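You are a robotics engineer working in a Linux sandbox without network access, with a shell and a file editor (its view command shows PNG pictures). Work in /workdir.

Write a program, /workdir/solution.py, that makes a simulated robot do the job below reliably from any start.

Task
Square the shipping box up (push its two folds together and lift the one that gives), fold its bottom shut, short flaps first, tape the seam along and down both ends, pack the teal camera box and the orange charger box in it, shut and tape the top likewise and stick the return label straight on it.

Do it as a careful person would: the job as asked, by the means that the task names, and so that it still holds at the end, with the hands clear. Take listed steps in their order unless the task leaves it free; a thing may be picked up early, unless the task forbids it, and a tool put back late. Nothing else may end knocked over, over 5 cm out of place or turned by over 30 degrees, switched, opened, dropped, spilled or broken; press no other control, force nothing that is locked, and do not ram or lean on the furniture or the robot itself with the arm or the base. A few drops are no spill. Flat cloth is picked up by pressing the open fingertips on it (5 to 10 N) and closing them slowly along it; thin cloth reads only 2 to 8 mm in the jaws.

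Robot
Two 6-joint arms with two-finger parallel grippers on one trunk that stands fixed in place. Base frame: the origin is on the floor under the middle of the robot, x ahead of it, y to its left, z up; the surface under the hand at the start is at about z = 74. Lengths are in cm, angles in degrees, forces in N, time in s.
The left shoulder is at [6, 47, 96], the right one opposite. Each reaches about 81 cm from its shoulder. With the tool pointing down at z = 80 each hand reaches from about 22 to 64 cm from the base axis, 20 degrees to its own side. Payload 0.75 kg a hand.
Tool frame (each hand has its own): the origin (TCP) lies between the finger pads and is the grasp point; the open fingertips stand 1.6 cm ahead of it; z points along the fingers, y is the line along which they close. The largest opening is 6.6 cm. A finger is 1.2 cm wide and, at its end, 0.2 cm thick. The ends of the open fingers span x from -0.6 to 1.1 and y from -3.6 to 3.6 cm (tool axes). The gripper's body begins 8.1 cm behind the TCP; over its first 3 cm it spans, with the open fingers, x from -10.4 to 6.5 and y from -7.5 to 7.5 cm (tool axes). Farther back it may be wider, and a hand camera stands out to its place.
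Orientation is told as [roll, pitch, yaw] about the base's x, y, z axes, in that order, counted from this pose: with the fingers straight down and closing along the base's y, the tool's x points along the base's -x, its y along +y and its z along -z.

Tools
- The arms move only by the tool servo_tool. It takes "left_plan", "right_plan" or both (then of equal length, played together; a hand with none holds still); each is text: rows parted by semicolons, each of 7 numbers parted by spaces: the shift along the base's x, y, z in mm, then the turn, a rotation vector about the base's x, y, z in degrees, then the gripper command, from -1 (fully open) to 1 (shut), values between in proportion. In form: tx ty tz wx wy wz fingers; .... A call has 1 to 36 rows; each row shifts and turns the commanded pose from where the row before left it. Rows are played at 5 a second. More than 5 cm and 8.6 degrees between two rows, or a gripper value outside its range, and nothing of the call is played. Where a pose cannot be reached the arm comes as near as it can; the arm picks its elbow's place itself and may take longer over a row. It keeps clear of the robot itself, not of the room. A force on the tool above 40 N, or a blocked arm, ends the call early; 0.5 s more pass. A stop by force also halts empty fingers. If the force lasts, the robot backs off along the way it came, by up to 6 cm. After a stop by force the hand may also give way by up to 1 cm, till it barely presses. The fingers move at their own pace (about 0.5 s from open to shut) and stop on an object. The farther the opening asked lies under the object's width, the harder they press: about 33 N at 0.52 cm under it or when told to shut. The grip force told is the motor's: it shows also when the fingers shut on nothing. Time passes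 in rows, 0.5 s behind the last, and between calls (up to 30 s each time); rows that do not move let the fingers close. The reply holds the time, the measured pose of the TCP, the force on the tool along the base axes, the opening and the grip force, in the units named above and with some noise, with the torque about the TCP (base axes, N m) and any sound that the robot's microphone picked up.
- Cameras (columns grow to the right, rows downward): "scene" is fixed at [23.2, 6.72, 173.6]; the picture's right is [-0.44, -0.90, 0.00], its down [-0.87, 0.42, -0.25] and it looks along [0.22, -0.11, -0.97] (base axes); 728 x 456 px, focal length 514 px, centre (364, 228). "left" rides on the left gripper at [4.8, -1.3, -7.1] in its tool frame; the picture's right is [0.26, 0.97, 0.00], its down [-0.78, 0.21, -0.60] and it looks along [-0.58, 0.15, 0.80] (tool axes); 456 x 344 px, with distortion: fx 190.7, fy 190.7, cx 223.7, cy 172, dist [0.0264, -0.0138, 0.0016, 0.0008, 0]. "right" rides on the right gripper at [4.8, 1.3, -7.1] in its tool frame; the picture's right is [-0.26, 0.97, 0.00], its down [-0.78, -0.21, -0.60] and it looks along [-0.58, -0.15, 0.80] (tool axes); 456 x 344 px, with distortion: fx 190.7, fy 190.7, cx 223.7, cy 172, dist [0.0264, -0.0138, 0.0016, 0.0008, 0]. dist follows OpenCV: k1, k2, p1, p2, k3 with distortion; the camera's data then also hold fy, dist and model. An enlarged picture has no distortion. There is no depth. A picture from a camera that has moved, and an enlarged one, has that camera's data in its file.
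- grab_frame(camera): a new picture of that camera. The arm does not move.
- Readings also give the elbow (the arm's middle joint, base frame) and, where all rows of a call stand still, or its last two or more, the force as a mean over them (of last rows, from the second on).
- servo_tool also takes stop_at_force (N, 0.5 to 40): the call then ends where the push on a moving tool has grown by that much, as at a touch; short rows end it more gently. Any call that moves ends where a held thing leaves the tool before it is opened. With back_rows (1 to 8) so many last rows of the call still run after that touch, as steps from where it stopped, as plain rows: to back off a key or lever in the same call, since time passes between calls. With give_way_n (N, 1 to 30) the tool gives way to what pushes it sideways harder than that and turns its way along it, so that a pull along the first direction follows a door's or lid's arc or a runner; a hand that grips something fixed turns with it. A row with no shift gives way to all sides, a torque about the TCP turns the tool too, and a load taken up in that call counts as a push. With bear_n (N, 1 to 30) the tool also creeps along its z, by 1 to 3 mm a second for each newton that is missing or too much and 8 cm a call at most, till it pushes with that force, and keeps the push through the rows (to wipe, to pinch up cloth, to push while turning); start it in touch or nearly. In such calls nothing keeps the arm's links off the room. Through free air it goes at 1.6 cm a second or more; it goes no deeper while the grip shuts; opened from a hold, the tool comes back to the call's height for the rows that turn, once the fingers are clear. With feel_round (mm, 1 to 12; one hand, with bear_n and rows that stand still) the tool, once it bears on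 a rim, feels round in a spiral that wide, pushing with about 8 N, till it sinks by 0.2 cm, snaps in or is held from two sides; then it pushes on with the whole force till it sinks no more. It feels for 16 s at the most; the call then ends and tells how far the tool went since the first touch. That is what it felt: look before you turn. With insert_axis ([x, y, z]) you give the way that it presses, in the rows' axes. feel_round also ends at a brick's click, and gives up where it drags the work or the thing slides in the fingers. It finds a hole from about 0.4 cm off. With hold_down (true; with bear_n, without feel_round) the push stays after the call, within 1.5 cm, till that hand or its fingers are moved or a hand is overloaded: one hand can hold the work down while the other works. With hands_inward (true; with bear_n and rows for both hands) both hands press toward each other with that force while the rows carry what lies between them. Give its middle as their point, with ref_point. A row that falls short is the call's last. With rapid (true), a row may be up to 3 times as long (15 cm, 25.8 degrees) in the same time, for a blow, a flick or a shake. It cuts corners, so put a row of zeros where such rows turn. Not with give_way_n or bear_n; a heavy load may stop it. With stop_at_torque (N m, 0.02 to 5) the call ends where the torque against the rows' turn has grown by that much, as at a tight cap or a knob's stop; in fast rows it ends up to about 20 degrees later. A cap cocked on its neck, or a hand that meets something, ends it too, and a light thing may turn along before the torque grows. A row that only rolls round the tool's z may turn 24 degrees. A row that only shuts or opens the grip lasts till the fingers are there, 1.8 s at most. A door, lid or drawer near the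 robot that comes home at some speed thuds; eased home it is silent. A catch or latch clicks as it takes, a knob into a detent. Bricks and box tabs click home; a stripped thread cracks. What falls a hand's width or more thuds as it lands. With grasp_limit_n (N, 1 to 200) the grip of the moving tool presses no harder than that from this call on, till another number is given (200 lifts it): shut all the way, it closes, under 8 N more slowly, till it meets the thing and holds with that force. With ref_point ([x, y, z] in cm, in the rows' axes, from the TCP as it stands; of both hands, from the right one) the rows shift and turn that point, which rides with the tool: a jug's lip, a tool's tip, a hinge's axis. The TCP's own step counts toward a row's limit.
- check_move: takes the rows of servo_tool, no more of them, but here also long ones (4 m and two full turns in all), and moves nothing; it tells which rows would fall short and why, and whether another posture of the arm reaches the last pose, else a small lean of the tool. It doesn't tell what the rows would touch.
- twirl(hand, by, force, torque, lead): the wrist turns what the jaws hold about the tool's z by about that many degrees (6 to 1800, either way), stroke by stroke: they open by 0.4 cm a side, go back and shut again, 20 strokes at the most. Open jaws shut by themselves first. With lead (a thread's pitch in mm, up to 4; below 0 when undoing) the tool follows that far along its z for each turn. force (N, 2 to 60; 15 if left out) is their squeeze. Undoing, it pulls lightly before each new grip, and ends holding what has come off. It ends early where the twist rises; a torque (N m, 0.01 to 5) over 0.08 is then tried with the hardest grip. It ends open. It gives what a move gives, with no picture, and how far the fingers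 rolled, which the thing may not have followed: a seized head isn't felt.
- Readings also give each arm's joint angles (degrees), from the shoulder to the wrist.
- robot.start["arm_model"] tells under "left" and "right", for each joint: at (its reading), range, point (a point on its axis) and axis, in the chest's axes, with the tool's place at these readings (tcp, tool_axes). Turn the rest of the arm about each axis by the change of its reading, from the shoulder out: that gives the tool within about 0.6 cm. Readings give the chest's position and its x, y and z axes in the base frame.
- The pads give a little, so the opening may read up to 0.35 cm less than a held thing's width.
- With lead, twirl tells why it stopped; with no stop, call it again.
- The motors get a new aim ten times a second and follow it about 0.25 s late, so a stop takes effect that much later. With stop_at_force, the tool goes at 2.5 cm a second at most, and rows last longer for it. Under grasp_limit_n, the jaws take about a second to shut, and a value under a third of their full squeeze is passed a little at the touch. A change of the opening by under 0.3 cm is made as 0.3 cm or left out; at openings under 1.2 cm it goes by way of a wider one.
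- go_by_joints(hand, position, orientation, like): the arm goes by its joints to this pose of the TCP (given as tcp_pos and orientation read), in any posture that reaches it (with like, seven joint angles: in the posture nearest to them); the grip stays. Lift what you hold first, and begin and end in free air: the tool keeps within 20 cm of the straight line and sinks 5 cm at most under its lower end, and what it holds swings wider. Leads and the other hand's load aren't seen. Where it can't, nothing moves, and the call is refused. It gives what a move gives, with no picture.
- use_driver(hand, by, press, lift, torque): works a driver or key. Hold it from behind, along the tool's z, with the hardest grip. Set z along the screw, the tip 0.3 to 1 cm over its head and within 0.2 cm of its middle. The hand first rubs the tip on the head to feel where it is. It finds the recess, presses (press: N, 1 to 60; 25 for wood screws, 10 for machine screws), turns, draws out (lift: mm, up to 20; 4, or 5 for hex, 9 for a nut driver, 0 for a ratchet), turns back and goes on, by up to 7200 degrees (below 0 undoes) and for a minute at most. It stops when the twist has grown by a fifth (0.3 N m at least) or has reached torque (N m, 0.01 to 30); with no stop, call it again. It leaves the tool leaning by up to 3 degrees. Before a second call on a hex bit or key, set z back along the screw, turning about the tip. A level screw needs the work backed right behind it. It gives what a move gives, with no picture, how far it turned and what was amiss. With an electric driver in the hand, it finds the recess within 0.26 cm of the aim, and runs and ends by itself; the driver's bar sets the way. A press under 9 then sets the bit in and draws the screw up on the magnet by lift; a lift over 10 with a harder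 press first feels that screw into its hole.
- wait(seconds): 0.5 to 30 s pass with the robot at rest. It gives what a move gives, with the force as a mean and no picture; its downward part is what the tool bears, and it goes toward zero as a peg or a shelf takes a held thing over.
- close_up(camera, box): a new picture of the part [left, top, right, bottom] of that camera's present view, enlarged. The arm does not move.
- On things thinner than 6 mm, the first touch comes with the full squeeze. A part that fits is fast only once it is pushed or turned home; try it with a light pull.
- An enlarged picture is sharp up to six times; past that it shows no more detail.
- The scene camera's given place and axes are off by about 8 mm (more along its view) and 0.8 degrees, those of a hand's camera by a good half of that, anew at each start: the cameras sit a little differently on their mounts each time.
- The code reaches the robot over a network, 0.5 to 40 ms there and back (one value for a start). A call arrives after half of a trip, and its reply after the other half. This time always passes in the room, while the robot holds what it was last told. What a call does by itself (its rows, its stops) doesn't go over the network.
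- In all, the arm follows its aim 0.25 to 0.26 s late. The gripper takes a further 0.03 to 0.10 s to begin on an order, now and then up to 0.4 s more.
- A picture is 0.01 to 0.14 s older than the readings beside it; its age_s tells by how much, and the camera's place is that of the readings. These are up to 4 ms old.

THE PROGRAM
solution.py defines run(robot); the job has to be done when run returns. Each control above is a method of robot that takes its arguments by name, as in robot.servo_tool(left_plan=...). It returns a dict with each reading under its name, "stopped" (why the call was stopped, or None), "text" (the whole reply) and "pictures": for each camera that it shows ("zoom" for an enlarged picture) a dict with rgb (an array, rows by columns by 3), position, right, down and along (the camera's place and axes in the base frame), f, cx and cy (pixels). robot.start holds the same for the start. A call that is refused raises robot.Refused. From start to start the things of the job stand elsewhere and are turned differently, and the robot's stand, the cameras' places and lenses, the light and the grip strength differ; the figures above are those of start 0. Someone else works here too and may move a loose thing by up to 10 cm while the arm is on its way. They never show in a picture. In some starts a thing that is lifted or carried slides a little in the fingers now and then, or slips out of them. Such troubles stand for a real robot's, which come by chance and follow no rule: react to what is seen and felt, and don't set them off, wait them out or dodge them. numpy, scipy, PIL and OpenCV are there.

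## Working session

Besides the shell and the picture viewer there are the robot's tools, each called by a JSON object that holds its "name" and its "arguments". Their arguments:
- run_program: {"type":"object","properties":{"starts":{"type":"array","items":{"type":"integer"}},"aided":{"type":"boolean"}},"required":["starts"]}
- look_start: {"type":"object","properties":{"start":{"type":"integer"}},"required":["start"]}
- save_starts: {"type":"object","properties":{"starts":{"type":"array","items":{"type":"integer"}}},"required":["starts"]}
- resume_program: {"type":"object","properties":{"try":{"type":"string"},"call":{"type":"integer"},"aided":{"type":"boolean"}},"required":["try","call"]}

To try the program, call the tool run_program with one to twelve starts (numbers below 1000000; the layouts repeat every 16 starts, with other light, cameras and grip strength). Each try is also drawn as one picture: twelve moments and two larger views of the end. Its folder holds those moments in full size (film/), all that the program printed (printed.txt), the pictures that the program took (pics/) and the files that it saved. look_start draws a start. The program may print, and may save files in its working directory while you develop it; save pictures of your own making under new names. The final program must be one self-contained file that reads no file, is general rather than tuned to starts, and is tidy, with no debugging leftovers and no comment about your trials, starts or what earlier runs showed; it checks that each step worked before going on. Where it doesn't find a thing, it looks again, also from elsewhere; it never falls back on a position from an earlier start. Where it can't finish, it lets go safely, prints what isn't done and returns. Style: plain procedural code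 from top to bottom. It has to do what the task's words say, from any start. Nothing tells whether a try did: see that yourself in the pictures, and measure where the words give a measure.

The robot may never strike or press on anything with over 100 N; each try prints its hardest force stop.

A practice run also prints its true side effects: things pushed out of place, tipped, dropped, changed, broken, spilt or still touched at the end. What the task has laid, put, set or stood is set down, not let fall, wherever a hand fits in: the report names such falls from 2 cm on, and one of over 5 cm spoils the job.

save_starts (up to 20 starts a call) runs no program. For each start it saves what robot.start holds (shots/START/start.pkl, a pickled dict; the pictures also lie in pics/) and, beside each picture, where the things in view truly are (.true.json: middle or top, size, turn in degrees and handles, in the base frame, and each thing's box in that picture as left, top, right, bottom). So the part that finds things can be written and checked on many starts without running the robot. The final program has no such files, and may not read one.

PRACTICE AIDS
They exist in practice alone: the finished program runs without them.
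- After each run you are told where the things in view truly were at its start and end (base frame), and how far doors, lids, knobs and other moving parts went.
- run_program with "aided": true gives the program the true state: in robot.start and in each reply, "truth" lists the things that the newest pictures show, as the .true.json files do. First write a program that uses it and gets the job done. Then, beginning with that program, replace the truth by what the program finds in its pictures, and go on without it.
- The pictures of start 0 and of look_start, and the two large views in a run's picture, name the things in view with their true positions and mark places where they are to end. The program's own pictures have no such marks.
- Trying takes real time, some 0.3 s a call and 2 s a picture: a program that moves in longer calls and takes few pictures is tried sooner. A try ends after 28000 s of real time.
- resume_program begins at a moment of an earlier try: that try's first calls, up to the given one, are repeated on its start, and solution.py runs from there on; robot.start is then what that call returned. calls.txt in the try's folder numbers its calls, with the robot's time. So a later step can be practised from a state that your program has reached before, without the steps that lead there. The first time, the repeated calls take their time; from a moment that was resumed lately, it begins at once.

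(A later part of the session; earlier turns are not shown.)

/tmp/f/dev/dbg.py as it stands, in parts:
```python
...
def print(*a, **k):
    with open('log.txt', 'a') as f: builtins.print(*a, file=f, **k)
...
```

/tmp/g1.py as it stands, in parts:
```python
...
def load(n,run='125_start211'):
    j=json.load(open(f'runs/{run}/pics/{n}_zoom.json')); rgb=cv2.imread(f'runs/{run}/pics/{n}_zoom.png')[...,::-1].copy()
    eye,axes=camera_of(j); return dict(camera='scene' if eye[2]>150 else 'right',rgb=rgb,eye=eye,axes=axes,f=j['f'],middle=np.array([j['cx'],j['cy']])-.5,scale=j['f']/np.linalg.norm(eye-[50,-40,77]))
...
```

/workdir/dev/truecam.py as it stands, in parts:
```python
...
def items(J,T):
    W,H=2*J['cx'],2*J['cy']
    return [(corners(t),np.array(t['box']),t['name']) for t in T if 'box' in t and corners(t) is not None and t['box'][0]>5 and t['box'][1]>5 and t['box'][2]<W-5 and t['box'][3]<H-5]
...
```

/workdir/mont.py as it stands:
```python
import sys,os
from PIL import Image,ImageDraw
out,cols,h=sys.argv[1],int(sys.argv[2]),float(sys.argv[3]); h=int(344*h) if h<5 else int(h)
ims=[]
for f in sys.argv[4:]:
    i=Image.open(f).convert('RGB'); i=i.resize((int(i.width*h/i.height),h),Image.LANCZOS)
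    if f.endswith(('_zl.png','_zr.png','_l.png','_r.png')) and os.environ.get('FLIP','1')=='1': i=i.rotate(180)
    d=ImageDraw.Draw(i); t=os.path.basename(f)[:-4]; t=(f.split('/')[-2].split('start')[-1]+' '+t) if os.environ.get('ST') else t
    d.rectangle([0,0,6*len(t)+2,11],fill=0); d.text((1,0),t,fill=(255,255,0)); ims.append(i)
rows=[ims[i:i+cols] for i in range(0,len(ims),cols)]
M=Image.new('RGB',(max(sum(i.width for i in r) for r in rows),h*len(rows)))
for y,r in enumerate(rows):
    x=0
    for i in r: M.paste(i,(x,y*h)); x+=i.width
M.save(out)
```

{"name": "run_program", "arguments": {"starts": [210,3,9,5], "aided": true}}

```text
start 210: the program ran to its end; ended at 593 s after 355 calls; force stops 0; side effects: none; picture: runs/126_start210/film.png
truly, at the start (base frame, cm): shipping box middle [46.9, -13.5, 74.2], turned -74.0 degrees; teal camera box middle [41.2, 13.5, 76.1], turned 98.0 degrees; shipping box inside top [42.6, -14.8, 82.3], turned -74.0 degrees; orange charger box middle [32.4, 10.2, 75.7], turned 99.0 degrees; return label middle [51.9, 14.9, 81.5], turned -114.0 degrees; shipping box left bottom flap middle [37.7, -13.1, 74.8], turned to 0.0 degrees (shut 90.0, open 0.0); shipping box front bottom flap middle [38.1, -16.1, 74.2], turned to 0.0 degrees (shut 90.0, open 0.0); shipping box back bottom flap middle [42.6, -31.4, 75.1], turned to 0.0 degrees (shut 90.0, open 0.0); shipping box left wall middle [46.1, -10.6, 74.8], turned to 2.0 degrees (shut 90.0, open 0.0); shipping box back wall middle [51.3, -28.9, 75.1], turned to 178.0 degrees (shut 90.0, open 0.0); label feeder middle [54.2, 13.9, 77.7], turned -114.0 degrees; shipping box left top flap middle [54.5, -8.2, 74.8], turned to 0.0 degrees (shut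 90.0, open 0.0); shipping box front top flap middle [55.7, -11.0, 74.2], turned to 0.0 degrees (shut 90.0, open 0.0); shipping box back top flap middle [60.1, -26.4, 75.1], turned to 0.0 degrees (shut 90.0, open 0.0)
truly, at the end (base frame, cm): shipping box middle [39.4, -15.5, 74.2], turned -86.0 degrees; teal camera box middle [35.7, 28.6, 76.1], turned 91.0 degrees; shipping box inside top [34.9, -15.8, 82.3], turned -86.0 degrees; orange charger box middle [43.6, 30.4, 75.7], turned 92.0 degrees; return label middle [51.9, 14.9, 81.5], turned -114.0 degrees; shipping box back bottom flap middle [34.1, -19.7, 94.1], turned to -83.1 degrees (shut 90.0, open 0.0); shipping box back wall middle [39.6, -19.2, 90.1], turned to 103.7 degrees (shut 90.0, open 0.0); shipping box right bottom flap middle [31.6, -29.2, 82.1], turned to -0.4 degrees (shut 90.0, open 0.0); shipping box back top flap middle [48.7, -18.6, 90.1], turned to 0.0 degrees (shut 90.0, open 0.0); shipping box right wall middle [40.3, -28.5, 82.1], turned to 76.3 degrees (shut 90.0, open 0.0); shipping box right top flap middle [49.1, -27.9, 82.1], turned to -0.3 degrees (shut 90.0, open 0.0); shipping box left bottom flap middle [29.9, -6.9, 82.2], turned to 0.1 degrees (shut 90.0, open 0.0); shipping box left wall middle [38.7, -6.2, 82.2], turned to 76.3 degrees (shut 90.0, open 0.0); shipping box front bottom flap middle [30.2, -16.2, 74.2], turned to 0.6 degrees (shut 90.0, open 0.0); shipping box left top flap middle [47.4, -5.5, 82.2], turned to -0.2 degrees (shut 90.0, open 0.0); shipping box front top flap middle [48.5, -14.8, 74.2], turned to 1.0 degrees (shut 90.0, open 0.0)
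truly, parts that move: shipping box left bottom flap turns from 90 (shut) to 0 (open) degrees: 0 at the start, 0 to 0.3 on the way, 0.1 at the end; shipping box front bottom flap turns from 90 (shut) to 0 (open) degrees: 0 at the start, -0.1 to 0.7 on the way, 0.6 at the end; shipping box back bottom flap turns from 90 (shut) to 0 (open) degrees: 0 at the start, -155 to 0.1 on the way, -83.1 at the end; shipping box left wall turns from 90 (shut) to 0 (open) degrees: 2 at the start, 2 to 132.6 on the way, 76.3 at the end; shipping box back wall turns from 90 (shut) to 0 (open) degrees: 178 at the start, 47.4 to 178 on the way, 103.7 at the end; shipping box left top flap turns from 90 (shut) to 0 (open) degrees: 0 at the start, -0.2 to 0 on the way, -0.2 at the end; shipping box front top flap turns from 90 (shut) to 0 (open) degrees: 0 at the start, 0 to 1.5 on the way, 1 at the end; shipping box back top flap turns from 90 (shut) to 0 (open) degrees: 0 at the start, 0 to 0 on the way, 0 at the end

start 3: the program ran to its end; ended at 125 s after 54 calls; force stops 1, the hardest at 44 N; side effects: tape gun is still touched; picture: runs/126_start3/film.png
truly, at the start (base frame, cm): shipping box middle [41.5, 0.0, 74.2], turned -70.0 degrees; teal camera box middle [47.2, 26.9, 76.1], turned -158.0 degrees; shipping box inside top [37.3, -1.5, 82.3], turned -70.0 degrees; orange charger box middle [33.0, 24.6, 75.7], turned 14.0 degrees; return label middle [61.4, 30.5, 81.5], turned -112.0 degrees; shipping box left bottom flap middle [32.3, -0.1, 74.8], turned to 0.0 degrees (shut 90.0, open 0.0); shipping box front bottom flap middle [32.9, -3.1, 74.2], turned to 0.0 degrees (shut 90.0, open 0.0); shipping box left wall middle [40.5, 2.8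, 74.8], turned to 2.0 degrees (shut 90.0, open 0.0); shipping box back bottom flap middle [38.3, -18.2, 75.1], turned to 0.0 degrees (shut 90.0, open 0.0); shipping box back wall middle [46.9, -15.1, 75.1], turned to 178.0 degrees (shut 90.0, open 0.0); shipping box left top flap middle [48.7, 5.8, 74.8], turned to 0.0 degrees (shut 90.0, open 0.0); shipping box front top flap middle [50.1, 3.0, 74.2], turned to 0.0 degrees (shut 90.0, open 0.0); shipping box back top flap middle [55.5, -12.0, 75.1], turned to 0.0 degrees (shut 90.0, open 0.0); label feeder middle [63.8, 29.5, 77.7], turned -112.0 degrees
truly, at the end (base frame, cm): shipping box middle [41.5, 0.0, 74.2], turned -70.0 degrees; teal camera box middle [47.2, 26.9, 76.1], turned -158.0 degrees; shipping box inside top [37.3, -1.5, 82.3], turned -70.0 degrees; orange charger box middle [33.0, 24.6, 75.7], turned 14.0 degrees; return label middle [61.4, 30.5, 81.5], turned -112.0 degrees; red tape gun middle [60.1, -58.5, 82.7], turned -136.0 degrees; shipping box leaflet middle [77.7, -13.2, 87.3], turned -90.0 degrees; label feeder middle [63.8, 29.5, 77.7], turned -112.0 degrees
truly, parts that move: shipping box left bottom flap turns from 90 (shut) to 0 (open) degrees: 0 at the start, 0 to 0 on the way, 0 at the end; shipping box front bottom flap turns from 90 (shut) to 0 (open) degrees: 0 at the start, 0 to 0 on the way, 0 at the end; shipping box left wall turns from 90 (shut) to 0 (open) degrees: 2 at the start, 2 to 2 on the way, 2 at the end; shipping box back bottom flap turns from 90 (shut) to 0 (open) degrees: 0 at the start, 0 to 0 on the way, 0 at the end; shipping box back wall turns from 90 (shut) to 0 (open) degrees: 178 at the start, 178 to 178 on the way, 178 at the end; shipping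 box left top flap turns from 90 (shut) to 0 (open) degrees: 0 at the start, 0 to 0 on the way, 0 at the end; shipping box front top flap turns from 90 (shut) to 0 (open) degrees: 0 at the start, 0 to 0 on the way, 0 at the end; shipping box back top flap turns from 90 (shut) to 0 (open) degrees: 0 at the start, 0 to 0 on the way, 0 at the end

start 9: the program ran to its end; ended at 253 s after 120 calls; force stops 0; side effects: none; picture: runs/126_start9/film.png
truly, at the start (base frame, cm): shipping box middle [36.7, -11.5, 74.2], turned -85.0 degrees; teal camera box middle [40.5, 18.5, 76.1], turned -85.0 degrees; shipping box inside top [32.2, -11.9, 82.3], turned -85.0 degrees; orange charger box middle [29.1, 12.0, 75.7], turned 62.0 degrees; return label middle [50.8, 15.2, 81.5], turned -116.0 degrees; label feeder middle [53.1, 14.0, 77.7], turned -116.0 degrees; shipping box left bottom flap middle [27.7, -9.3, 74.8], turned to 0.0 degrees (shut 90.0, open 0.0); shipping box left wall middle [36.4, -8.5, 74.8], turned to 2.0 degrees (shut 90.0, open 0.0); shipping box front bottom flap middle [27.6, -12.3, 74.2], turned to 0.0 degrees (shut 90.0, open 0.0); shipping box back bottom flap middle [29.0, -28.2, 75.1], turned to 0.0 degrees (shut 90.0, open 0.0); shipping box back wall middle [38.1, -27.4, 75.1], turned to 178.0 degrees (shut 90.0, open 0.0); shipping box left top flap middle [45.1, -7.7, 74.8], turned to 0.0 degrees (shut 90.0, open 0.0); shipping box front top flap middle [45.8, -10.7, 74.2], turned to 0.0 degrees (shut 90.0, open 0.0); shipping box back top flap middle [47.2, -26.6, 75.1], turned to 0.0 degrees (shut 90.0, open 0.0); shipping box leaflet middle [65.9, -16.6, 87.3], turned -90.0 degrees
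truly, at the end (base frame, cm): shipping box middle [25.9, -11.0, 74.2], turned -40.0 degrees; teal camera box middle [40.5, 18.5, 76.1], turned -85.0 degrees; shipping box inside top [23.1, -14.4, 82.3], turned -40.0 degrees; orange charger box middle [29.1, 12.0, 75.7], turned 62.0 degrees; return label middle [50.8, 15.2, 81.5], turned -116.0 degrees; shipping box back bottom flap middle [32.3, -28.2, 75.1], turned to 0.3 degrees (shut 90.0, open 0.0); label feeder middle [53.1, 14.0, 77.7], turned -116.0 degrees; shipping box back wall middle [38.2, -21.2, 75.1], turned to 178.0 degrees (shut 90.0, open 0.0)
truly, parts that move: shipping box left bottom flap turns from 90 (shut) to 0 (open) degrees: 0 at the start, 0 to 0 on the way, 0 at the end; shipping box left wall turns from 90 (shut) to 0 (open) degrees: 2 at the start, 2 to 2 on the way, 2 at the end; shipping box front bottom flap turns from 90 (shut) to 0 (open) degrees: 0 at the start, 0 to 0 on the way, 0 at the end; shipping box back bottom flap turns from 90 (shut) to 0 (open) degrees: 0 at the start, 0 to 0.3 on the way, 0.3 at the end; shipping box back wall turns from 90 (shut) to 0 (open) degrees: 178 at the start, 178 to 178 on the way, 178 at the end; shipping box left top flap turns from 90 (shut) to 0 (open) degrees: 0 at the start, 0 to 0 on the way, 0 at the end; shipping box front top flap turns from 90 (shut) to 0 (open) degrees: 0 at the start, 0 to 0.1 on the way, 0.1 at the end; shipping box back top flap turns from 90 (shut) to 0 (open) degrees: 0 at the start, 0 to 0.4 on the way, 0.4 at the end

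start 5: the program ran to its end; ended at 256 s after 120 calls; force stops 0; side effects: none; picture: runs/126_start5/film.png
truly, at the start (base frame, cm): teal camera box middle [47.9, 23.3, 76.1], turned 136.0 degrees; shipping box inside top [41.5, 0.2, 82.3], turned -107.0 degrees; orange charger box middle [35.1, 18.8, 75.7], turned -146.0 degrees; return label middle [62.1, 21.7, 81.5], turned -84.0 degrees; shipping box back bottom flap middle [32.3, -13.8, 75.1], turned to 0.0 degrees (shut 90.0, open 0.0); shipping box front bottom flap middle [37.0, 1.5, 74.2], turned to 0.0 degrees (shut 90.0, open 0.0); shipping box back wall middle [41.0, -16.4, 75.1], turned to 178.0 degrees (shut 90.0, open 0.0); shipping box left bottom flap middle [38.3, 4.3, 74.8], turned to 0.0 degrees (shut 90.0, open 0.0); shipping box left wall middle [46.6, 1.7, 74.8], turned to 2.0 degrees (shut 90.0, open 0.0); shipping box back top flap middle [49.8, -19.1, 75.1], turned to 0.0 degrees (shut 90.0, open 0.0); shipping box front top flap middle [54.5, -3.8, 74.2], turned to 0.0 degrees (shut 90.0, open 0.0); shipping box left top flap middle [55.0, -0.8, 74.8], turned to 0.0 degrees (shut 90.0, open 0.0); label feeder middle [64.7, 22.0, 77.7], turned -84.0 degrees
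truly, at the end (base frame, cm): teal camera box middle [47.9, 23.3, 76.1], turned 136.0 degrees; shipping box inside top [41.5, 0.2, 82.3], turned -107.0 degrees; orange charger box middle [35.1, 18.8, 75.7], turned -146.0 degrees; return label middle [62.1, 21.7, 81.5], turned -84.0 degrees
truly, parts that move: shipping box back bottom flap turns from 90 (shut) to 0 (open) degrees: 0 at the start, 0 to 0 on the way, 0 at the end; shipping box front bottom flap turns from 90 (shut) to 0 (open) degrees: 0 at the start, 0 to 0 on the way, 0 at the end; shipping box back wall turns from 90 (shut) to 0 (open) degrees: 178 at the start, 178 to 178 on the way, 178 at the end; shipping box left bottom flap turns from 90 (shut) to 0 (open) degrees: 0 at the start, 0 to 0 on the way, 0 at the end; shipping box left wall turns from 90 (shut) to 0 (open) degrees: 2 at the start, 2 to 2 on the way, 2 at the end; shipping box back top flap turns from 90 (shut) to 0 (open) degrees: 0 at the start, 0 to 0 on the way, 0 at the end; shipping box front top flap turns from 90 (shut) to 0 (open) degrees: 0 at the start, 0 to 0 on the way, 0 at the end; shipping box left top flap turns from 90 (shut) to 0 (open) degrees: 0 at the start, 0 to 0 on the way, 0 at the end
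```

```bash
cd /workdir; for s in 3 9 5; do echo == $s; grep -v "saw \(shipping\|teal\|orange\|return\)" runs/126_start$s/log.txt | cut -c1-170; done; echo; grep -v "^\[.*\] saw \(teal\|orange\|return\)" runs/126_start210/log.txt | cut -c1-150 | head -40; n=$(python3 -c "
import pickle;print(pickle.load(open('runs/126_start210/state_crack_walls1.pkl','rb'))[1]['n'])"); ./t 126_start210 $((n+14)) $((n+28)) | cut -c1-190
```

```text
== 3
MARK survey 0 t=0
table 74.05 near 27.8 left 57.2 foot 68.1
MARK end 38 t=71
[42] saw tape sr 49.6 -46.0 17 q=0.38/1.00  | T 49.7 -45.2 76.9 yaw=17.0 tilt=0
[43] R p=35.6 -45.5 112.3 e=-0.2 -0.2 1.0 eR=1 1 0 F=4 1 2 w=6.6
[49] R p=39.4 -50.9 76.4 e=-0.1 0.0 0.0 eR=0 0 -0 F=2 0 5 w=6.6
[52] R p=47.1 -42.4 101.3 e=-0.2 0.0 -0.6 eR=-0 1 0 F=6 0 -5 w=2.23
[53] >> stopped in row 36 (right hand): the force on the tool passed its limit at 44 N (the readings are from after the stop); the commanded pose is now the m @ misplace:
File "solution.py", line 2258, in misplace
move(right=[(*place, None, -3 * Z) for place in poses[18:-1]] + [(*poses[-1], None, FREE)], step=1.)
File "solution.py", line 2268, in move
_move(**k)
File "solution.py", line 289, in move
raise Amiss(reply['stopped'])
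<run_path>.Amiss: stopped in row 36 (right hand): the force on the tool passed its limit at 44 N (the readings are from after the stop); the commanded
MARK crash 53 t=126
real 187
== 9
MARK survey 0 t=0
table 74.35 near 21.8 left 47.9 foot 55.1
MARK end 37 t=69
[41] saw tape sr 44.8 -46.4 1 q=0.38/1.00  | T 44.9 -47.1 76.9 yaw=1.0 tilt=0
[42] R p=35.8 -45.3 111.9 e=-0.1 0.1 0.6 eR=1 1 0 F=-1 -1 0 w=6.6
[48] R p=33.7 -48.5 76.6 e=-0.1 -0.2 -0.1 eR=0 0 -0 F=2 0 4 w=6.6
[51] R p=47.7 -56.2 101.9 e=-0.1 -0.1 -0.2 eR=0 1 -0 F=-11 4 -8 w=2.28
[53] R p=40.1 -42.7 77.5 e=0.1 -0.0 0.0 eR=0 0 -2 F=-6 0 2 w=3.09
[54] R p=40.2 -42.8 77.5 e=0.2 -0.1 0.0 eR=-0 -0 -0 F=-4 -1 4 w=6.58
[55] R p=40.0 -42.8 89.2 e=-0.0 -0.2 -0.2 eR=-0 0 0 F=-0 -0 -6 w=6.58
MARK wrong 55 t=132
[64] saw tape sr 41.4 -29.5 75 q=0.30/0.96  | T 41.3 -30.0 77.7 yaw=74.0 tilt=2
[65] R p=35.3 -37.5 111.0 e=-0.0 -0.0 0.3 eR=0 -0 -0 F=5 1 4 w=6.58
[66] R p=43.2 -37.0 115.1 e=-0.0 0.0 0.4 eR=1 -0 -0 F=3 0 2 w=6.58
[67] R p=40.1 -40.6 88.7 e=-0.1 -0.1 0.1 eR=0 -0 -0 F=1 1 3 w=6.58
[71] R p=40.1 -40.6 76.6 e=0.0 -0.0 -0.0 eR=-0 0 -0 F=2 0 4 w=6.58
[72] R p=39.9 -40.6 76.4 e=-0.2 -0.1 -0.3 eR=-0 0 0 F=1 -0 0 w=2.01
[74] R p=48.2 -48.0 101.8 e=-0.0 -0.0 -0.4 eR=-0 1 -0 F=-13 1 -9 w=1.85
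[76] R p=33.7 -48.3 76.5 e=-0.1 0.1 -0.1 eR=-0 0 -1 F=-7 0 4 w=1.83
[77] R p=33.9 -48.2 76.5 e=0.1 0.2 -0.2 eR=-0 0 0 F=-4 0 1 w=6.6
[78] R p=33.8 -48.1 88.5 e=0.0 0.3 -0.2 eR=-0 0 0 F=-1 -1 -6 w=6.6
[87] saw tape sr 47.5 -51.3 -16 q=0.38/0.93  | T 47.6 -52.1 76.9 yaw=-17.0 tilt=0
[88] R p=35.6 -44.6 111.1 e=0.0 0.2 0.1 eR=0 -1 0 F=3 0 4 w=6.6
[89] R p=40.7 -37.2 113.1 e=-0.2 0.1 0.0 eR=-0 -0 0 F=1 1 2 w=6.6
[90] R p=40.8 -51.1 88.3 e=0.1 -0.0 -0.1 eR=-0 -0 0 F=1 -1 4 w=6.6
[94] R p=40.6 -50.9 76.6 e=-0.1 0.2 0.2 eR=0 0 0 F=2 -1 4 w=6.6
[95] R p=40.6 -50.9 76.6 e=-0.1 0.2 0.1 eR=0 -0 0 F=-4 0 4 w=2.17
[96] R p=42.6 -44.4 79.7 e=-0.2 -0.0 -0.2 eR=0 1 0 F=10 -2 -9 w=2.17
[97] R p=47.4 -38.4 87.5 e=-0.3 0.2 -0.3 eR=1 1 -0 F=9 -2 -10 w=2.17
[98] >> right hand out of reach, approached as far as the arm can: row 20 (row 20: joint 4 at its end (1 is at the shoulder); short by 0.3 cm and 4.0 degrees) @ take_gun:
[98] R p=48.4 -39.6 96.4 e=0.0 0.0 0.0 eR=0 0 0 F=2 -1 2 w=2.17
[99] R p=48.4 -39.6 109.4 e=-0.0 -0.0 0.9 eR=0 -2 -0 F=1 -0 -13 w=2.17
[100] >> right hand out of reach, approached as far as the arm can: row 5 (row 5: joint 4 at its end (1 is at the shoulder); short by 1.7 cm and 1.0 degrees) @ return_gun
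[100] R p=48.1 -39.7 110.5 e=0.0 0.0 0.0 eR=0 0 0 F=0 -1 0 w=2.17
[101] >> right hand out of reach, approached as far as the arm can: row 4 (row 4: joint 4 at its end (1 is at the shoulder); short by 1.2 cm and 1.0 degrees) @ return_gun
[101] R p=47.8 -39.8 107.6 e=0.0 0.0 0.0 eR=0 0 0 F=1 2 2 w=2.17
[102] >> heard: thud @ return_gun:1679
[102] R p=47.7 -39.8 108.0 e=-0.1 0.0 0.3 eR=-1 -1 -0 F=1 1 -6 w=6.57
[103] R p=47.6 -39.8 120.7 e=-0.2 -0.1 1.0 eR=-1 -2 -0 F=0 2 -6 w=6.57
[110] MISS tape sr 42.2 -58.3 -26 q=0.10/0.67  | T 52.1 -64.4 78.9 yaw=137.0 tilt=90
[111] MISS tape srl 51.1 -55.0 -43 q=0.07/0.77  | T 52.1 -64.4 78.9 yaw=137.0 tilt=90
[114] MISS tape srlsr 43.1 -62.0 27 q=0.09/0.57  | T 52.1 -64.4 78.9 yaw=137.0 tilt=90
[119] MISS tape srlsrsr 59.1 -38.4 -90 q=0.10/0.90  | T None
File "solution.py", line 1702, in use_gun
see_gun()
File "solution.py", line 1014, in see_gun
see(GUN, ('scene', 'right'), ('right',))
File "solution.py", line 982, in see
raise Amiss('the %s is not to be seen' % name)
<run_path>.Amiss: the tape gun is not to be seen
MARK crash 119 t=249
real 423
== 5
MARK survey 0 t=0
table 73.85 near 27.5 left 51.8 foot 68.2
MARK end 37 t=70
[41] saw tape sr 49.0 -42.6 -9 q=0.42/1.00  | T 48.9 -42.8 76.9 yaw=-9.0 tilt=0
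[42] R p=35.7 -45.1 112.6 e=-0.1 0.2 1.3 eR=1 -0 0 F=-3 -2 -4 w=6.6
[48] R p=37.6 -42.6 76.2 e=-0.3 -0.0 0.0 eR=-0 1 0 F=0 0 3 w=6.6
[51] R p=47.0 -48.4 101.2 e=-0.0 0.0 -0.5 eR=-0 1 0 F=14 -0 0 w=2.21
[53] R p=49.5 -62.6 76.1 e=-0.1 -0.1 -0.0 eR=0 -0 -1 F=1 -1 3 w=1.8
[54] R p=49.5 -62.5 76.1 e=-0.1 0.0 -0.1 eR=0 -0 0 F=-1 1 4 w=6.6
[55] R p=49.7 -62.5 88.0 e=0.1 0.1 -0.1 eR=0 0 0 F=1 -0 -6 w=6.6
MARK wrong 55 t=134
[64] saw tape sr 46.7 -48.1 88 q=0.44/0.97  | T 46.6 -48.5 76.9 yaw=88.0 tilt=0
[65] R p=37.4 -43.9 111.6 e=-0.3 0.1 0.1 eR=-0 -0 1 F=1 0 2 w=6.6
[66] R p=41.2 -37.4 113.6 e=-0.2 0.1 0.3 eR=0 -0 0 F=-2 0 -0 w=6.6
[67] R p=48.2 -59.3 88.3 e=0.2 -0.1 0.2 eR=-0 -0 0 F=-9 3 -1 w=6.6
[71] R p=47.6 -59.2 75.9 e=-0.4 -0.0 -0.2 eR=-0 0 -0 F=0 -2 3 w=6.6
[72] R p=47.5 -59.2 75.7 e=-0.4 0.0 -0.4 eR=0 0 -0 F=-3 2 3 w=2.21
[74] R p=51.7 -44.6 101.1 e=-0.4 0.2 -0.5 eR=-0 0 -0 F=-14 -0 -9 w=2.16
[76] R p=37.7 -42.3 75.9 e=-0.2 0.3 -0.2 eR=-0 -0 -0 F=-6 0 3 w=1.9
[77] R p=37.7 -42.3 75.9 e=-0.2 0.3 -0.3 eR=-0 -0 -1 F=3 0 0 w=6.58
[78] R p=37.7 -42.5 87.9 e=-0.2 0.1 -0.3 eR=-0 -0 0 F=1 -0 -6 w=6.58
[87] saw tape sr 51.0 -47.6 -25 q=0.40/0.96  | T 51.0 -47.8 76.9 yaw=-25.0 tilt=0
[88] R p=36.3 -42.9 111.2 e=-0.3 0.4 0.1 eR=0 -1 0 F=1 -0 2 w=6.58
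[89] R p=40.0 -36.6 112.7 e=-0.4 0.2 -0.1 eR=0 -1 0 F=5 0 4 w=6.58
[90] R p=44.3 -46.2 87.6 e=-0.1 0.2 -0.4 eR=-0 -0 -0 F=-8 -1 0 w=6.58
[94] R p=44.1 -46.3 76.0 e=-0.3 0.1 0.0 eR=0 0 0 F=1 -1 4 w=6.58
[95] R p=44.0 -46.2 75.9 e=-0.4 0.2 -0.0 eR=0 0 0 F=1 -0 5 w=2.16
[96] R p=47.4 -40.1 78.3 e=-0.5 -0.1 -0.4 eR=-0 1 0 F=10 -2 -9 w=2.16
[97] R p=53.5 -35.7 86.1 e=-0.4 0.0 -0.4 eR=0 1 -0 F=8 -1 -9 w=2.16
[98] >> right hand out of reach, approached as far as the arm can: row 15 (row 15: joint 4 at its end (1 is at the shoulder); short by 0.3 cm and 3.0 degrees) @ take_gun:
[98] R p=54.9 -37.7 93.2 e=0.0 0.0 0.0 eR=0 0 0 F=7 0 -8 w=2.16
[99] R p=55.1 -37.5 107.4 e=0.3 0.2 2.2 eR=1 -3 0 F=2 1 -12 w=2.16
[100] >> right hand out of reach, approached as far as the arm can: row 4 (row 4: joint 4 at its end (1 is at the shoulder); short by 1.0 cm and 3.0 degrees) @ return_gun
[100] R p=55.0 -37.8 110.1 e=0.0 0.0 0.0 eR=0 0 0 F=6 0 -4 w=2.16
[101] >> right hand out of reach, approached as far as the arm can: row 1 (row 1: joint 4 at its end (1 is at the shoulder); short by 0.4 cm and 3.0 degrees) @ return_gun
[101] R p=54.9 -37.9 110.1 e=0.0 0.0 0.0 eR=0 0 0 F=5 0 -2 w=2.16
[102] >> heard: thud @ return_gun:1679
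[102] R p=54.6 -37.8 111.4 e=-0.3 0.1 1.4 eR=-1 -2 0 F=-0 -1 -5 w=6.6
[103] R p=54.6 -37.9 124.1 e=-0.3 0.0 2.0 eR=-1 -4 0 F=2 1 -5 w=6.6
[110] MISS tape sr 57.9 -41.1 -18 q=0.04/0.97  | T None
[111] MISS tape srl 61.9 -47.3 -29 q=0.05/0.75  | T None
[114] MISS tape srlsr 50.6 -30.0 -63 q=0.06/0.97  | T None
[119] MISS tape srlsrsr 67.2 -47.1 -45 q=0.07/0.81  | T None
File "solution.py", line 1702, in use_gun
see_gun()
File "solution.py", line 1014, in see_gun
see(GUN, ('scene', 'right'), ('right',))
File "solution.py", line 982, in see
raise Amiss('the %s is not to be seen' % name)
<run_path>.Amiss: the tape gun is not to be seen
MARK crash 119 t=253
real 430

MARK survey 0 t=0
[37] saw shipping slsr 47.3 -14.2 105 q=0.27/0.85 w3 f0 0 0 0 | T c=46.9 -13.5 74.2 yaw=-74 tilt=0 wK=178
table 74.15 near 28.4 left 41.9 foot 71.0
MARK make_room 37 t=70
[50] >> stopped in row 9 (left hand): the held thing left the tool; the commanded pose is now the measured one @ set_aside/move_item:1822
Trouble: stopped in row 9 (left hand): the held thing left the tool; the commanded pose is now the measured one
[58] saw shipping slr 47.4 -14.0 105 q=0.31/0.95 w3 f0 0 -3 0 | T c=46.9 -13.5 74.2 yaw=-74 tilt=0 wK=178
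[121] saw shipping slr 47.4 -14.0 105 q=0.31/0.96 w3 f0 0 0 0 | T c=46.9 -13.5 74.2 yaw=-74 tilt=0 wK=178
MARK loosen_creases 121 t=206
  room 39.5 -12.0 96
  room 40.0 -12.0 102
[157] saw shipping slr 40.6 -12.2 102 q=0.34/0.94 w3 f0 0 0 0 | T c=40.1 -11.7 74.2 yaw=-77 tilt=0 wK=178 wL=2
[188] saw shipping sr 40.4 -12.0 102 q=0.30/0.75 w3 f0 0 0 0 | T c=40.0 -11.5 74.2 yaw=-77 tilt=0 wK=178 wL=2
[217] saw shipping slr 41.2 -11.8 105 q=0.31/0.97 w3 f0 0 -90 0 | T c=40.6 -11.3 74.2 yaw=-74 tilt=0 bK=-88 bR=1 wK=178 wL=2
MARK square_up 217 t=345
  room 39.7 -11.8 98
[254] saw shipping slr 40.1 -11.7 97 q=0.31/0.93 w3 f0 0 -90 0 | T c=39.6 -11.2 74.2 yaw=-82 tilt=0 bK=-88 bR=1 wK=178 wL=2
[289] saw shipping slr 40.0 -11.8 98 q=0.30/0.98 w14 f0 0 -90 0 | T c=39.6 -11.2 74.2 yaw=-82 tilt=0 bK=-88 bR=-0 wK=167 wL=13 wR=13
[318] saw shipping slr 40.3 -15.6 94 q=0.30/0.94 w34 f0 0 -81 0 | T c=39.7 -15.1 74.2 yaw=-86 tilt=0 bK=-84 bR=-0 tF=1 wK=147 wL=33
[354] saw shipping slr 40.0 -15.9 94 q=0.28/0.96 w76 f0 0 -81 0 | T c=39.4 -15.5 74.2 yaw=-86 tilt=0 bF=1 bK=-83 tF=1 wK=104 wL=76 wR=76
MARK end 354 t=590
real 960
268 crack_walls:1263 |L p=34.9 -14.0 85.3 e=-0.1 -0.2 0.1 F=-4 6 3 w=6.59 |R p=32.4 -22.1 76.1 e=0.2 0.1 -0.1 F=5 5 26 w=0.0  ||39.7 -11.1 74.2 y-82 t0 bK=-88 wL=2
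269 crack_walls:1264 |L p=35.9 -19.1 81.1 e=0.3 0.2 0.1 F=-11 16 5 w=6.01  
270 pinch:1265 |L p=35.9 -19.1 81.0 e=0.3 0.1 0.1 F=-3 8 3 w=0.23  ||39.7 -11.1 74.2 y-82 t0 bK=-89 wL=2
271 crack_walls:1266 |L p=35.6 -17.0 88.4 e=0.2 0.1 -0.6 F=12 -20 -5 w=0.23  ||39.7 -11.1 74.2 y-82 t0 bK=-89 wL=30
272 crack_walls:1269 |L p=35.5 -16.3 89.6 e=0.2 0.1 -0.6 F=11 -21 -4 w=0.23  ||39.7 -11.1 74.2 y-82 t0 bK=-89 wL=35
273 crack_walls:1269 |L p=35.4 -15.4 90.6 e=0.2 0.1 -0.6 F=10 -19 -4 w=0.23  ||39.7 -11.1 74.2 y-82 t0 bK=-89 wL=40
274 crack_walls:1269 |L p=35.3 -14.5 91.7 e=0.2 0.1 -0.5 F=10 -18 -2 w=0.23  ||39.7 -11.1 74.2 y-82 t0 bK=-89 wL=45
275 crack_walls:1271 |R p=32.3 -22.1 76.2 e=0.1 0.1 0.0 F=-2 1 -4 w=0.0  ||39.5 -10.8 74.2 y-82 t0 bK=-90 wL=44
276 crack_walls:1272 |R p=28.2 -22.7 80.9 e=0.0 -0.0 -0.3 F=4 4 -9 w=0.0  ||37.7 -8.8 76.2 y-82 t10 bK=-81 bR=-2 wL=31
277 crack_walls:1273 |L p=35.9 -18.7 84.2 e=0.3 0.2 -0.0 F=-9 14 4 w=0.23  ||39.6 -11.2 74.3 y-82 t1 bK=-89 bR=-2 wL=13
278 crack_walls:1274 |L p=35.9 -18.8 84.4 e=0.4 0.1 0.1 F=-10 15 4 w=6.57  ||39.6 -11.2 74.2 y-82 t0 bK=-88 wL=13
279 crack_walls:1275 |L p=35.2 -11.6 88.8 e=0.4 0.3 -1.0 F=9 -12 -4 w=6.57 |R p=28.3 -22.5 87.2 e=0.0 0.2 -0.0 F=-2 2 -7 w=0.0  
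280 peer:992 |L p=47.3 29.5 127.1 e=0.2 0.3 -0.3 F=8 -3 5 w=6.57  
281 peer:992 |L p=33.6 27.0 115.3 e=0.2 0.4 -0.4 F=3 -1 1 w=6.57  
282 peer:992 |R p=49.4 -36.3 135.5 e=-0.2 -0.1 0.2 F=0 2 -4 w=0.0  ||39.6 -11.2 74.2 y-82 t0 
```

```bash
cd /workdir && FLIP=0 python3 mont.py pics/m.png 4 0.45 $(ls runs/126_start3/film/*.png | tail -4) $(ls runs/126_start9/film/*.png | tail -6) $(ls runs/126_start5/film/*.png | tail -6)
```

```text
(no output)
```

View /workdir/pics/m.png

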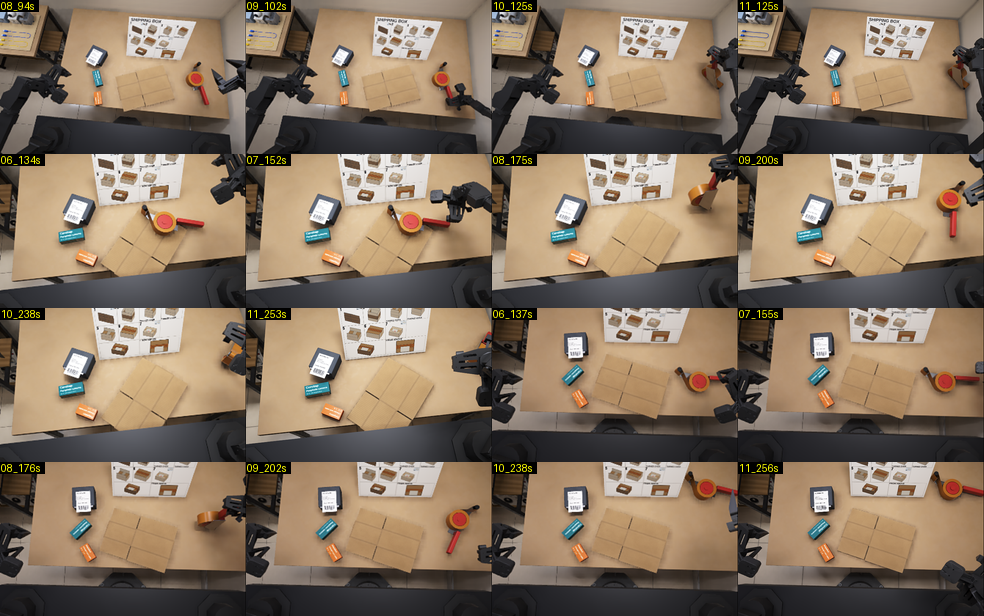

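```bash
cd /workdir && python3 - <<'E'
import json
for s in (9,5,3):
    print('==',s)
    for l in open(f'runs/126_start{s}/data.jsonl'):
        j=json.loads(l)
        if 48<=j['n']<=55 or 71<=j['n']<=78:
            r=j['r']; t={t['name']:t for t in r.get('truth',[])}.get('red tape gun')
            print(j['n'],[round(x,1) for x in j['pose']['right']],r['right_width'],r['right_grasp_force'],r['right_wrist_torque'],r.get('heard'),t and {k:v for k,v in t.items() if k in('centre','yaw','tilt')})
E
FLIP=0 python3 mont.py pics/m.png 2 0.9 runs/126_start9/film/08*.png runs/126_start5/film/08*.png runs/126_start3/film/10*.png runs/126_start9/film/05*.png
```

```text
== 9
48 [33.7, -48.5, 76.6] 6.6 0.1 [0.04, 0.22, -0.05] None {'centre': [44.9, -47.1, 76.9], 'yaw': 1.0, 'tilt': 0}
49 [33.5, -48.6, 76.4] 2.2 8.2 [0.05, 0.11, -0.05] None {'centre': [44.9, -47.1, 76.9], 'yaw': 1.0, 'tilt': 0}
50 [47.0, -48.2, 100.5] 2.29 10.6 [-0.17, -0.23, 0.05] None {'centre': [51.5, -47.2, 88.8], 'yaw': -2.0, 'tilt': 73}
51 [47.7, -56.2, 101.9] 2.28 10.3 [-0.1, -0.23, 0.05] None {'centre': [45.5, -56.8, 89.3], 'yaw': 101.0, 'tilt': 89}
52 [38.2, -39.8, 86.2] 4.16 11.9 [0.54, -0.51, -0.42] None {'centre': [42.4, -29.2, 82.2], 'yaw': 57.0, 'tilt': 34}
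53 [40.1, -42.7, 77.5] 3.09 9.1 [0.08, 0.23, -0.28] None {'centre': [41.0, -29.4, 79.0], 'yaw': 76.0, 'tilt': 11}
54 [40.2, -42.8, 77.5] 6.58 0.0 [-0.03, 0.28, -0.09] None {'centre': [41.3, -30.0, 77.7], 'yaw': 74.0, 'tilt': 2}
55 [40.0, -42.8, 89.2] 6.58 0.0 [0.11, -0.2, -0.01] None {'centre': [41.3, -30.0, 77.7], 'yaw': 74.0, 'tilt': 2}
71 [40.1, -40.6, 76.6] 6.58 0.0 [-0.07, 0.22, 0.06] None {'centre': [41.3, -30.0, 77.7], 'yaw': 74.0, 'tilt': 2}
72 [39.9, -40.6, 76.4] 2.01 8.6 [0.14, -0.17, 0.07] None {'centre': [41.4, -30.0, 77.7], 'yaw': 75.0, 'tilt': 2}
73 [43.6, -27.5, 100.3] 1.85 8.3 [0.07, -0.26, 0.01] None {'centre': [43.6, -26.4, 89.0], 'yaw': -54.0, 'tilt': 93}
74 [48.2, -48.0, 101.8] 1.85 8.9 [0.0, -0.18, 0.03] None {'centre': [49.9, -48.0, 90.4], 'yaw': -126.0, 'tilt': 94}
75 [29.1, -48.4, 85.2] 1.8 11.0 [-0.28, 0.07, -0.08] None {'centre': [42.9, -51.7, 82.6], 'yaw': -22.0, 'tilt': 30}
76 [33.7, -48.3, 76.5] 1.83 11.1 [-0.24, 0.09, -0.17] None {'centre': [48.6, -51.9, 78.6], 'yaw': -20.0, 'tilt': 10}
77 [33.9, -48.2, 76.5] 6.6 0.1 [0.04, 0.04, -0.13] None {'centre': [47.6, -52.1, 76.9], 'yaw': -17.0, 'tilt': 0}
78 [33.8, -48.1, 88.5] 6.6 0.0 [0.04, -0.15, -0.02] None {'centre': [47.6, -52.1, 76.9], 'yaw': -17.0, 'tilt': 0}
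== 5
48 [37.6, -42.6, 76.2] 6.6 0.1 [-0.08, 0.3, 0.09] None {'centre': [48.9, -42.8, 76.9], 'yaw': -9.0, 'tilt': 0}
49 [37.6, -42.7, 76.1] 2.21 10.8 [0.03, 0.18, -0.07] None {'centre': [48.9, -42.8, 76.9], 'yaw': -8.0, 'tilt': 0}
50 [51.0, -44.7, 100.2] 2.21 10.5 [-0.25, -0.19, -0.03] None {'centre': [55.0, -44.0, 89.1], 'yaw': -11.0, 'tilt': 75}
51 [47.0, -48.4, 101.2] 2.21 9.3 [-0.04, 0.12, -0.06] None {'centre': [44.9, -47.4, 89.3], 'yaw': 74.0, 'tilt': 88}
52 [50.1, -67.1, 84.7] 1.94 9.1 [0.3, 0.06, -0.02] None {'centre': [48.2, -54.1, 82.0], 'yaw': 88.0, 'tilt': 29}
53 [49.5, -62.6, 76.1] 1.8 9.7 [0.01, 0.21, -0.1] None {'centre': [46.9, -48.5, 78.0], 'yaw': 91.0, 'tilt': 11}
54 [49.5, -62.5, 76.1] 6.6 0.0 [-0.03, 0.08, 0.09] None {'centre': [46.6, -48.5, 76.9], 'yaw': 88.0, 'tilt': 0}
55 [49.7, -62.5, 88.0] 6.6 0.1 [-0.03, -0.36, -0.02] None {'centre': [46.6, -48.5, 76.9], 'yaw': 88.0, 'tilt': 0}
71 [47.6, -59.2, 75.9] 6.6 0.1 [0.13, 0.27, -0.05] None {'centre': [46.6, -48.5, 76.9], 'yaw': 88.0, 'tilt': 0}
72 [47.5, -59.2, 75.7] 2.21 9.6 [-0.15, -0.23, 0.04] None {'centre': [46.4, -48.4, 76.9], 'yaw': 86.0, 'tilt': 0}
73 [48.3, -45.8, 99.8] 2.21 9.8 [0.01, 0.14, -0.01] None {'centre': [46.6, -42.6, 89.0], 'yaw': 77.0, 'tilt': 80}
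74 [51.7, -44.6, 101.1] 2.16 7.7 [0.01, -0.23, 0.04] None {'centre': [52.7, -43.6, 90.0], 'yaw': -139.0, 'tilt': 93}
75 [32.9, -41.9, 84.4] 1.9 8.9 [-0.38, 0.17, -0.02] None {'centre': [45.7, -46.4, 82.3], 'yaw': -28.0, 'tilt': 26}
76 [37.7, -42.3, 75.9] 1.9 8.8 [-0.35, 0.18, -0.1] None {'centre': [51.3, -47.3, 78.4], 'yaw': -27.0, 'tilt': 7}
77 [37.7, -42.3, 75.9] 6.58 0.0 [0.0, 0.27, -0.09] None {'centre': [51.0, -47.8, 76.9], 'yaw': -25.0, 'tilt': 0}
78 [37.7, -42.5, 87.9] 6.58 0.2 [0.17, -0.23, -0.04] None {'centre': [51.0, -47.8, 76.9], 'yaw': -25.0, 'tilt': 0}
== 3
49 [39.4, -50.9, 76.4] 6.6 0.1 [0.06, 0.19, 0.13] None {'centre': [49.7, -45.2, 76.9], 'yaw': 17.0, 'tilt': 0}
50 [39.3, -50.8, 76.2] 2.19 8.8 [-0.08, -0.22, -0.16] None {'centre': [49.7, -45.4, 76.9], 'yaw': 17.0, 'tilt': 0}
51 [52.2, -46.9, 100.4] 2.2 9.6 [-0.06, -0.19, -0.04] None {'centre': [55.9, -43.6, 89.0], 'yaw': 12.0, 'tilt': 74}
52 [47.1, -42.4, 101.3] 2.23 10.2 [0.1, -0.08, 0.07] None {'centre': [48.8, -41.9, 89.0], 'yaw': -125.0, 'tilt': 90}
53 [64.0, -54.6, 91.7] 6.54 7.5 [-0.31, 0.11, -0.04] None {'centre': [60.1, -58.5, 82.7], 'yaw': -136.0, 'tilt': 90}
```

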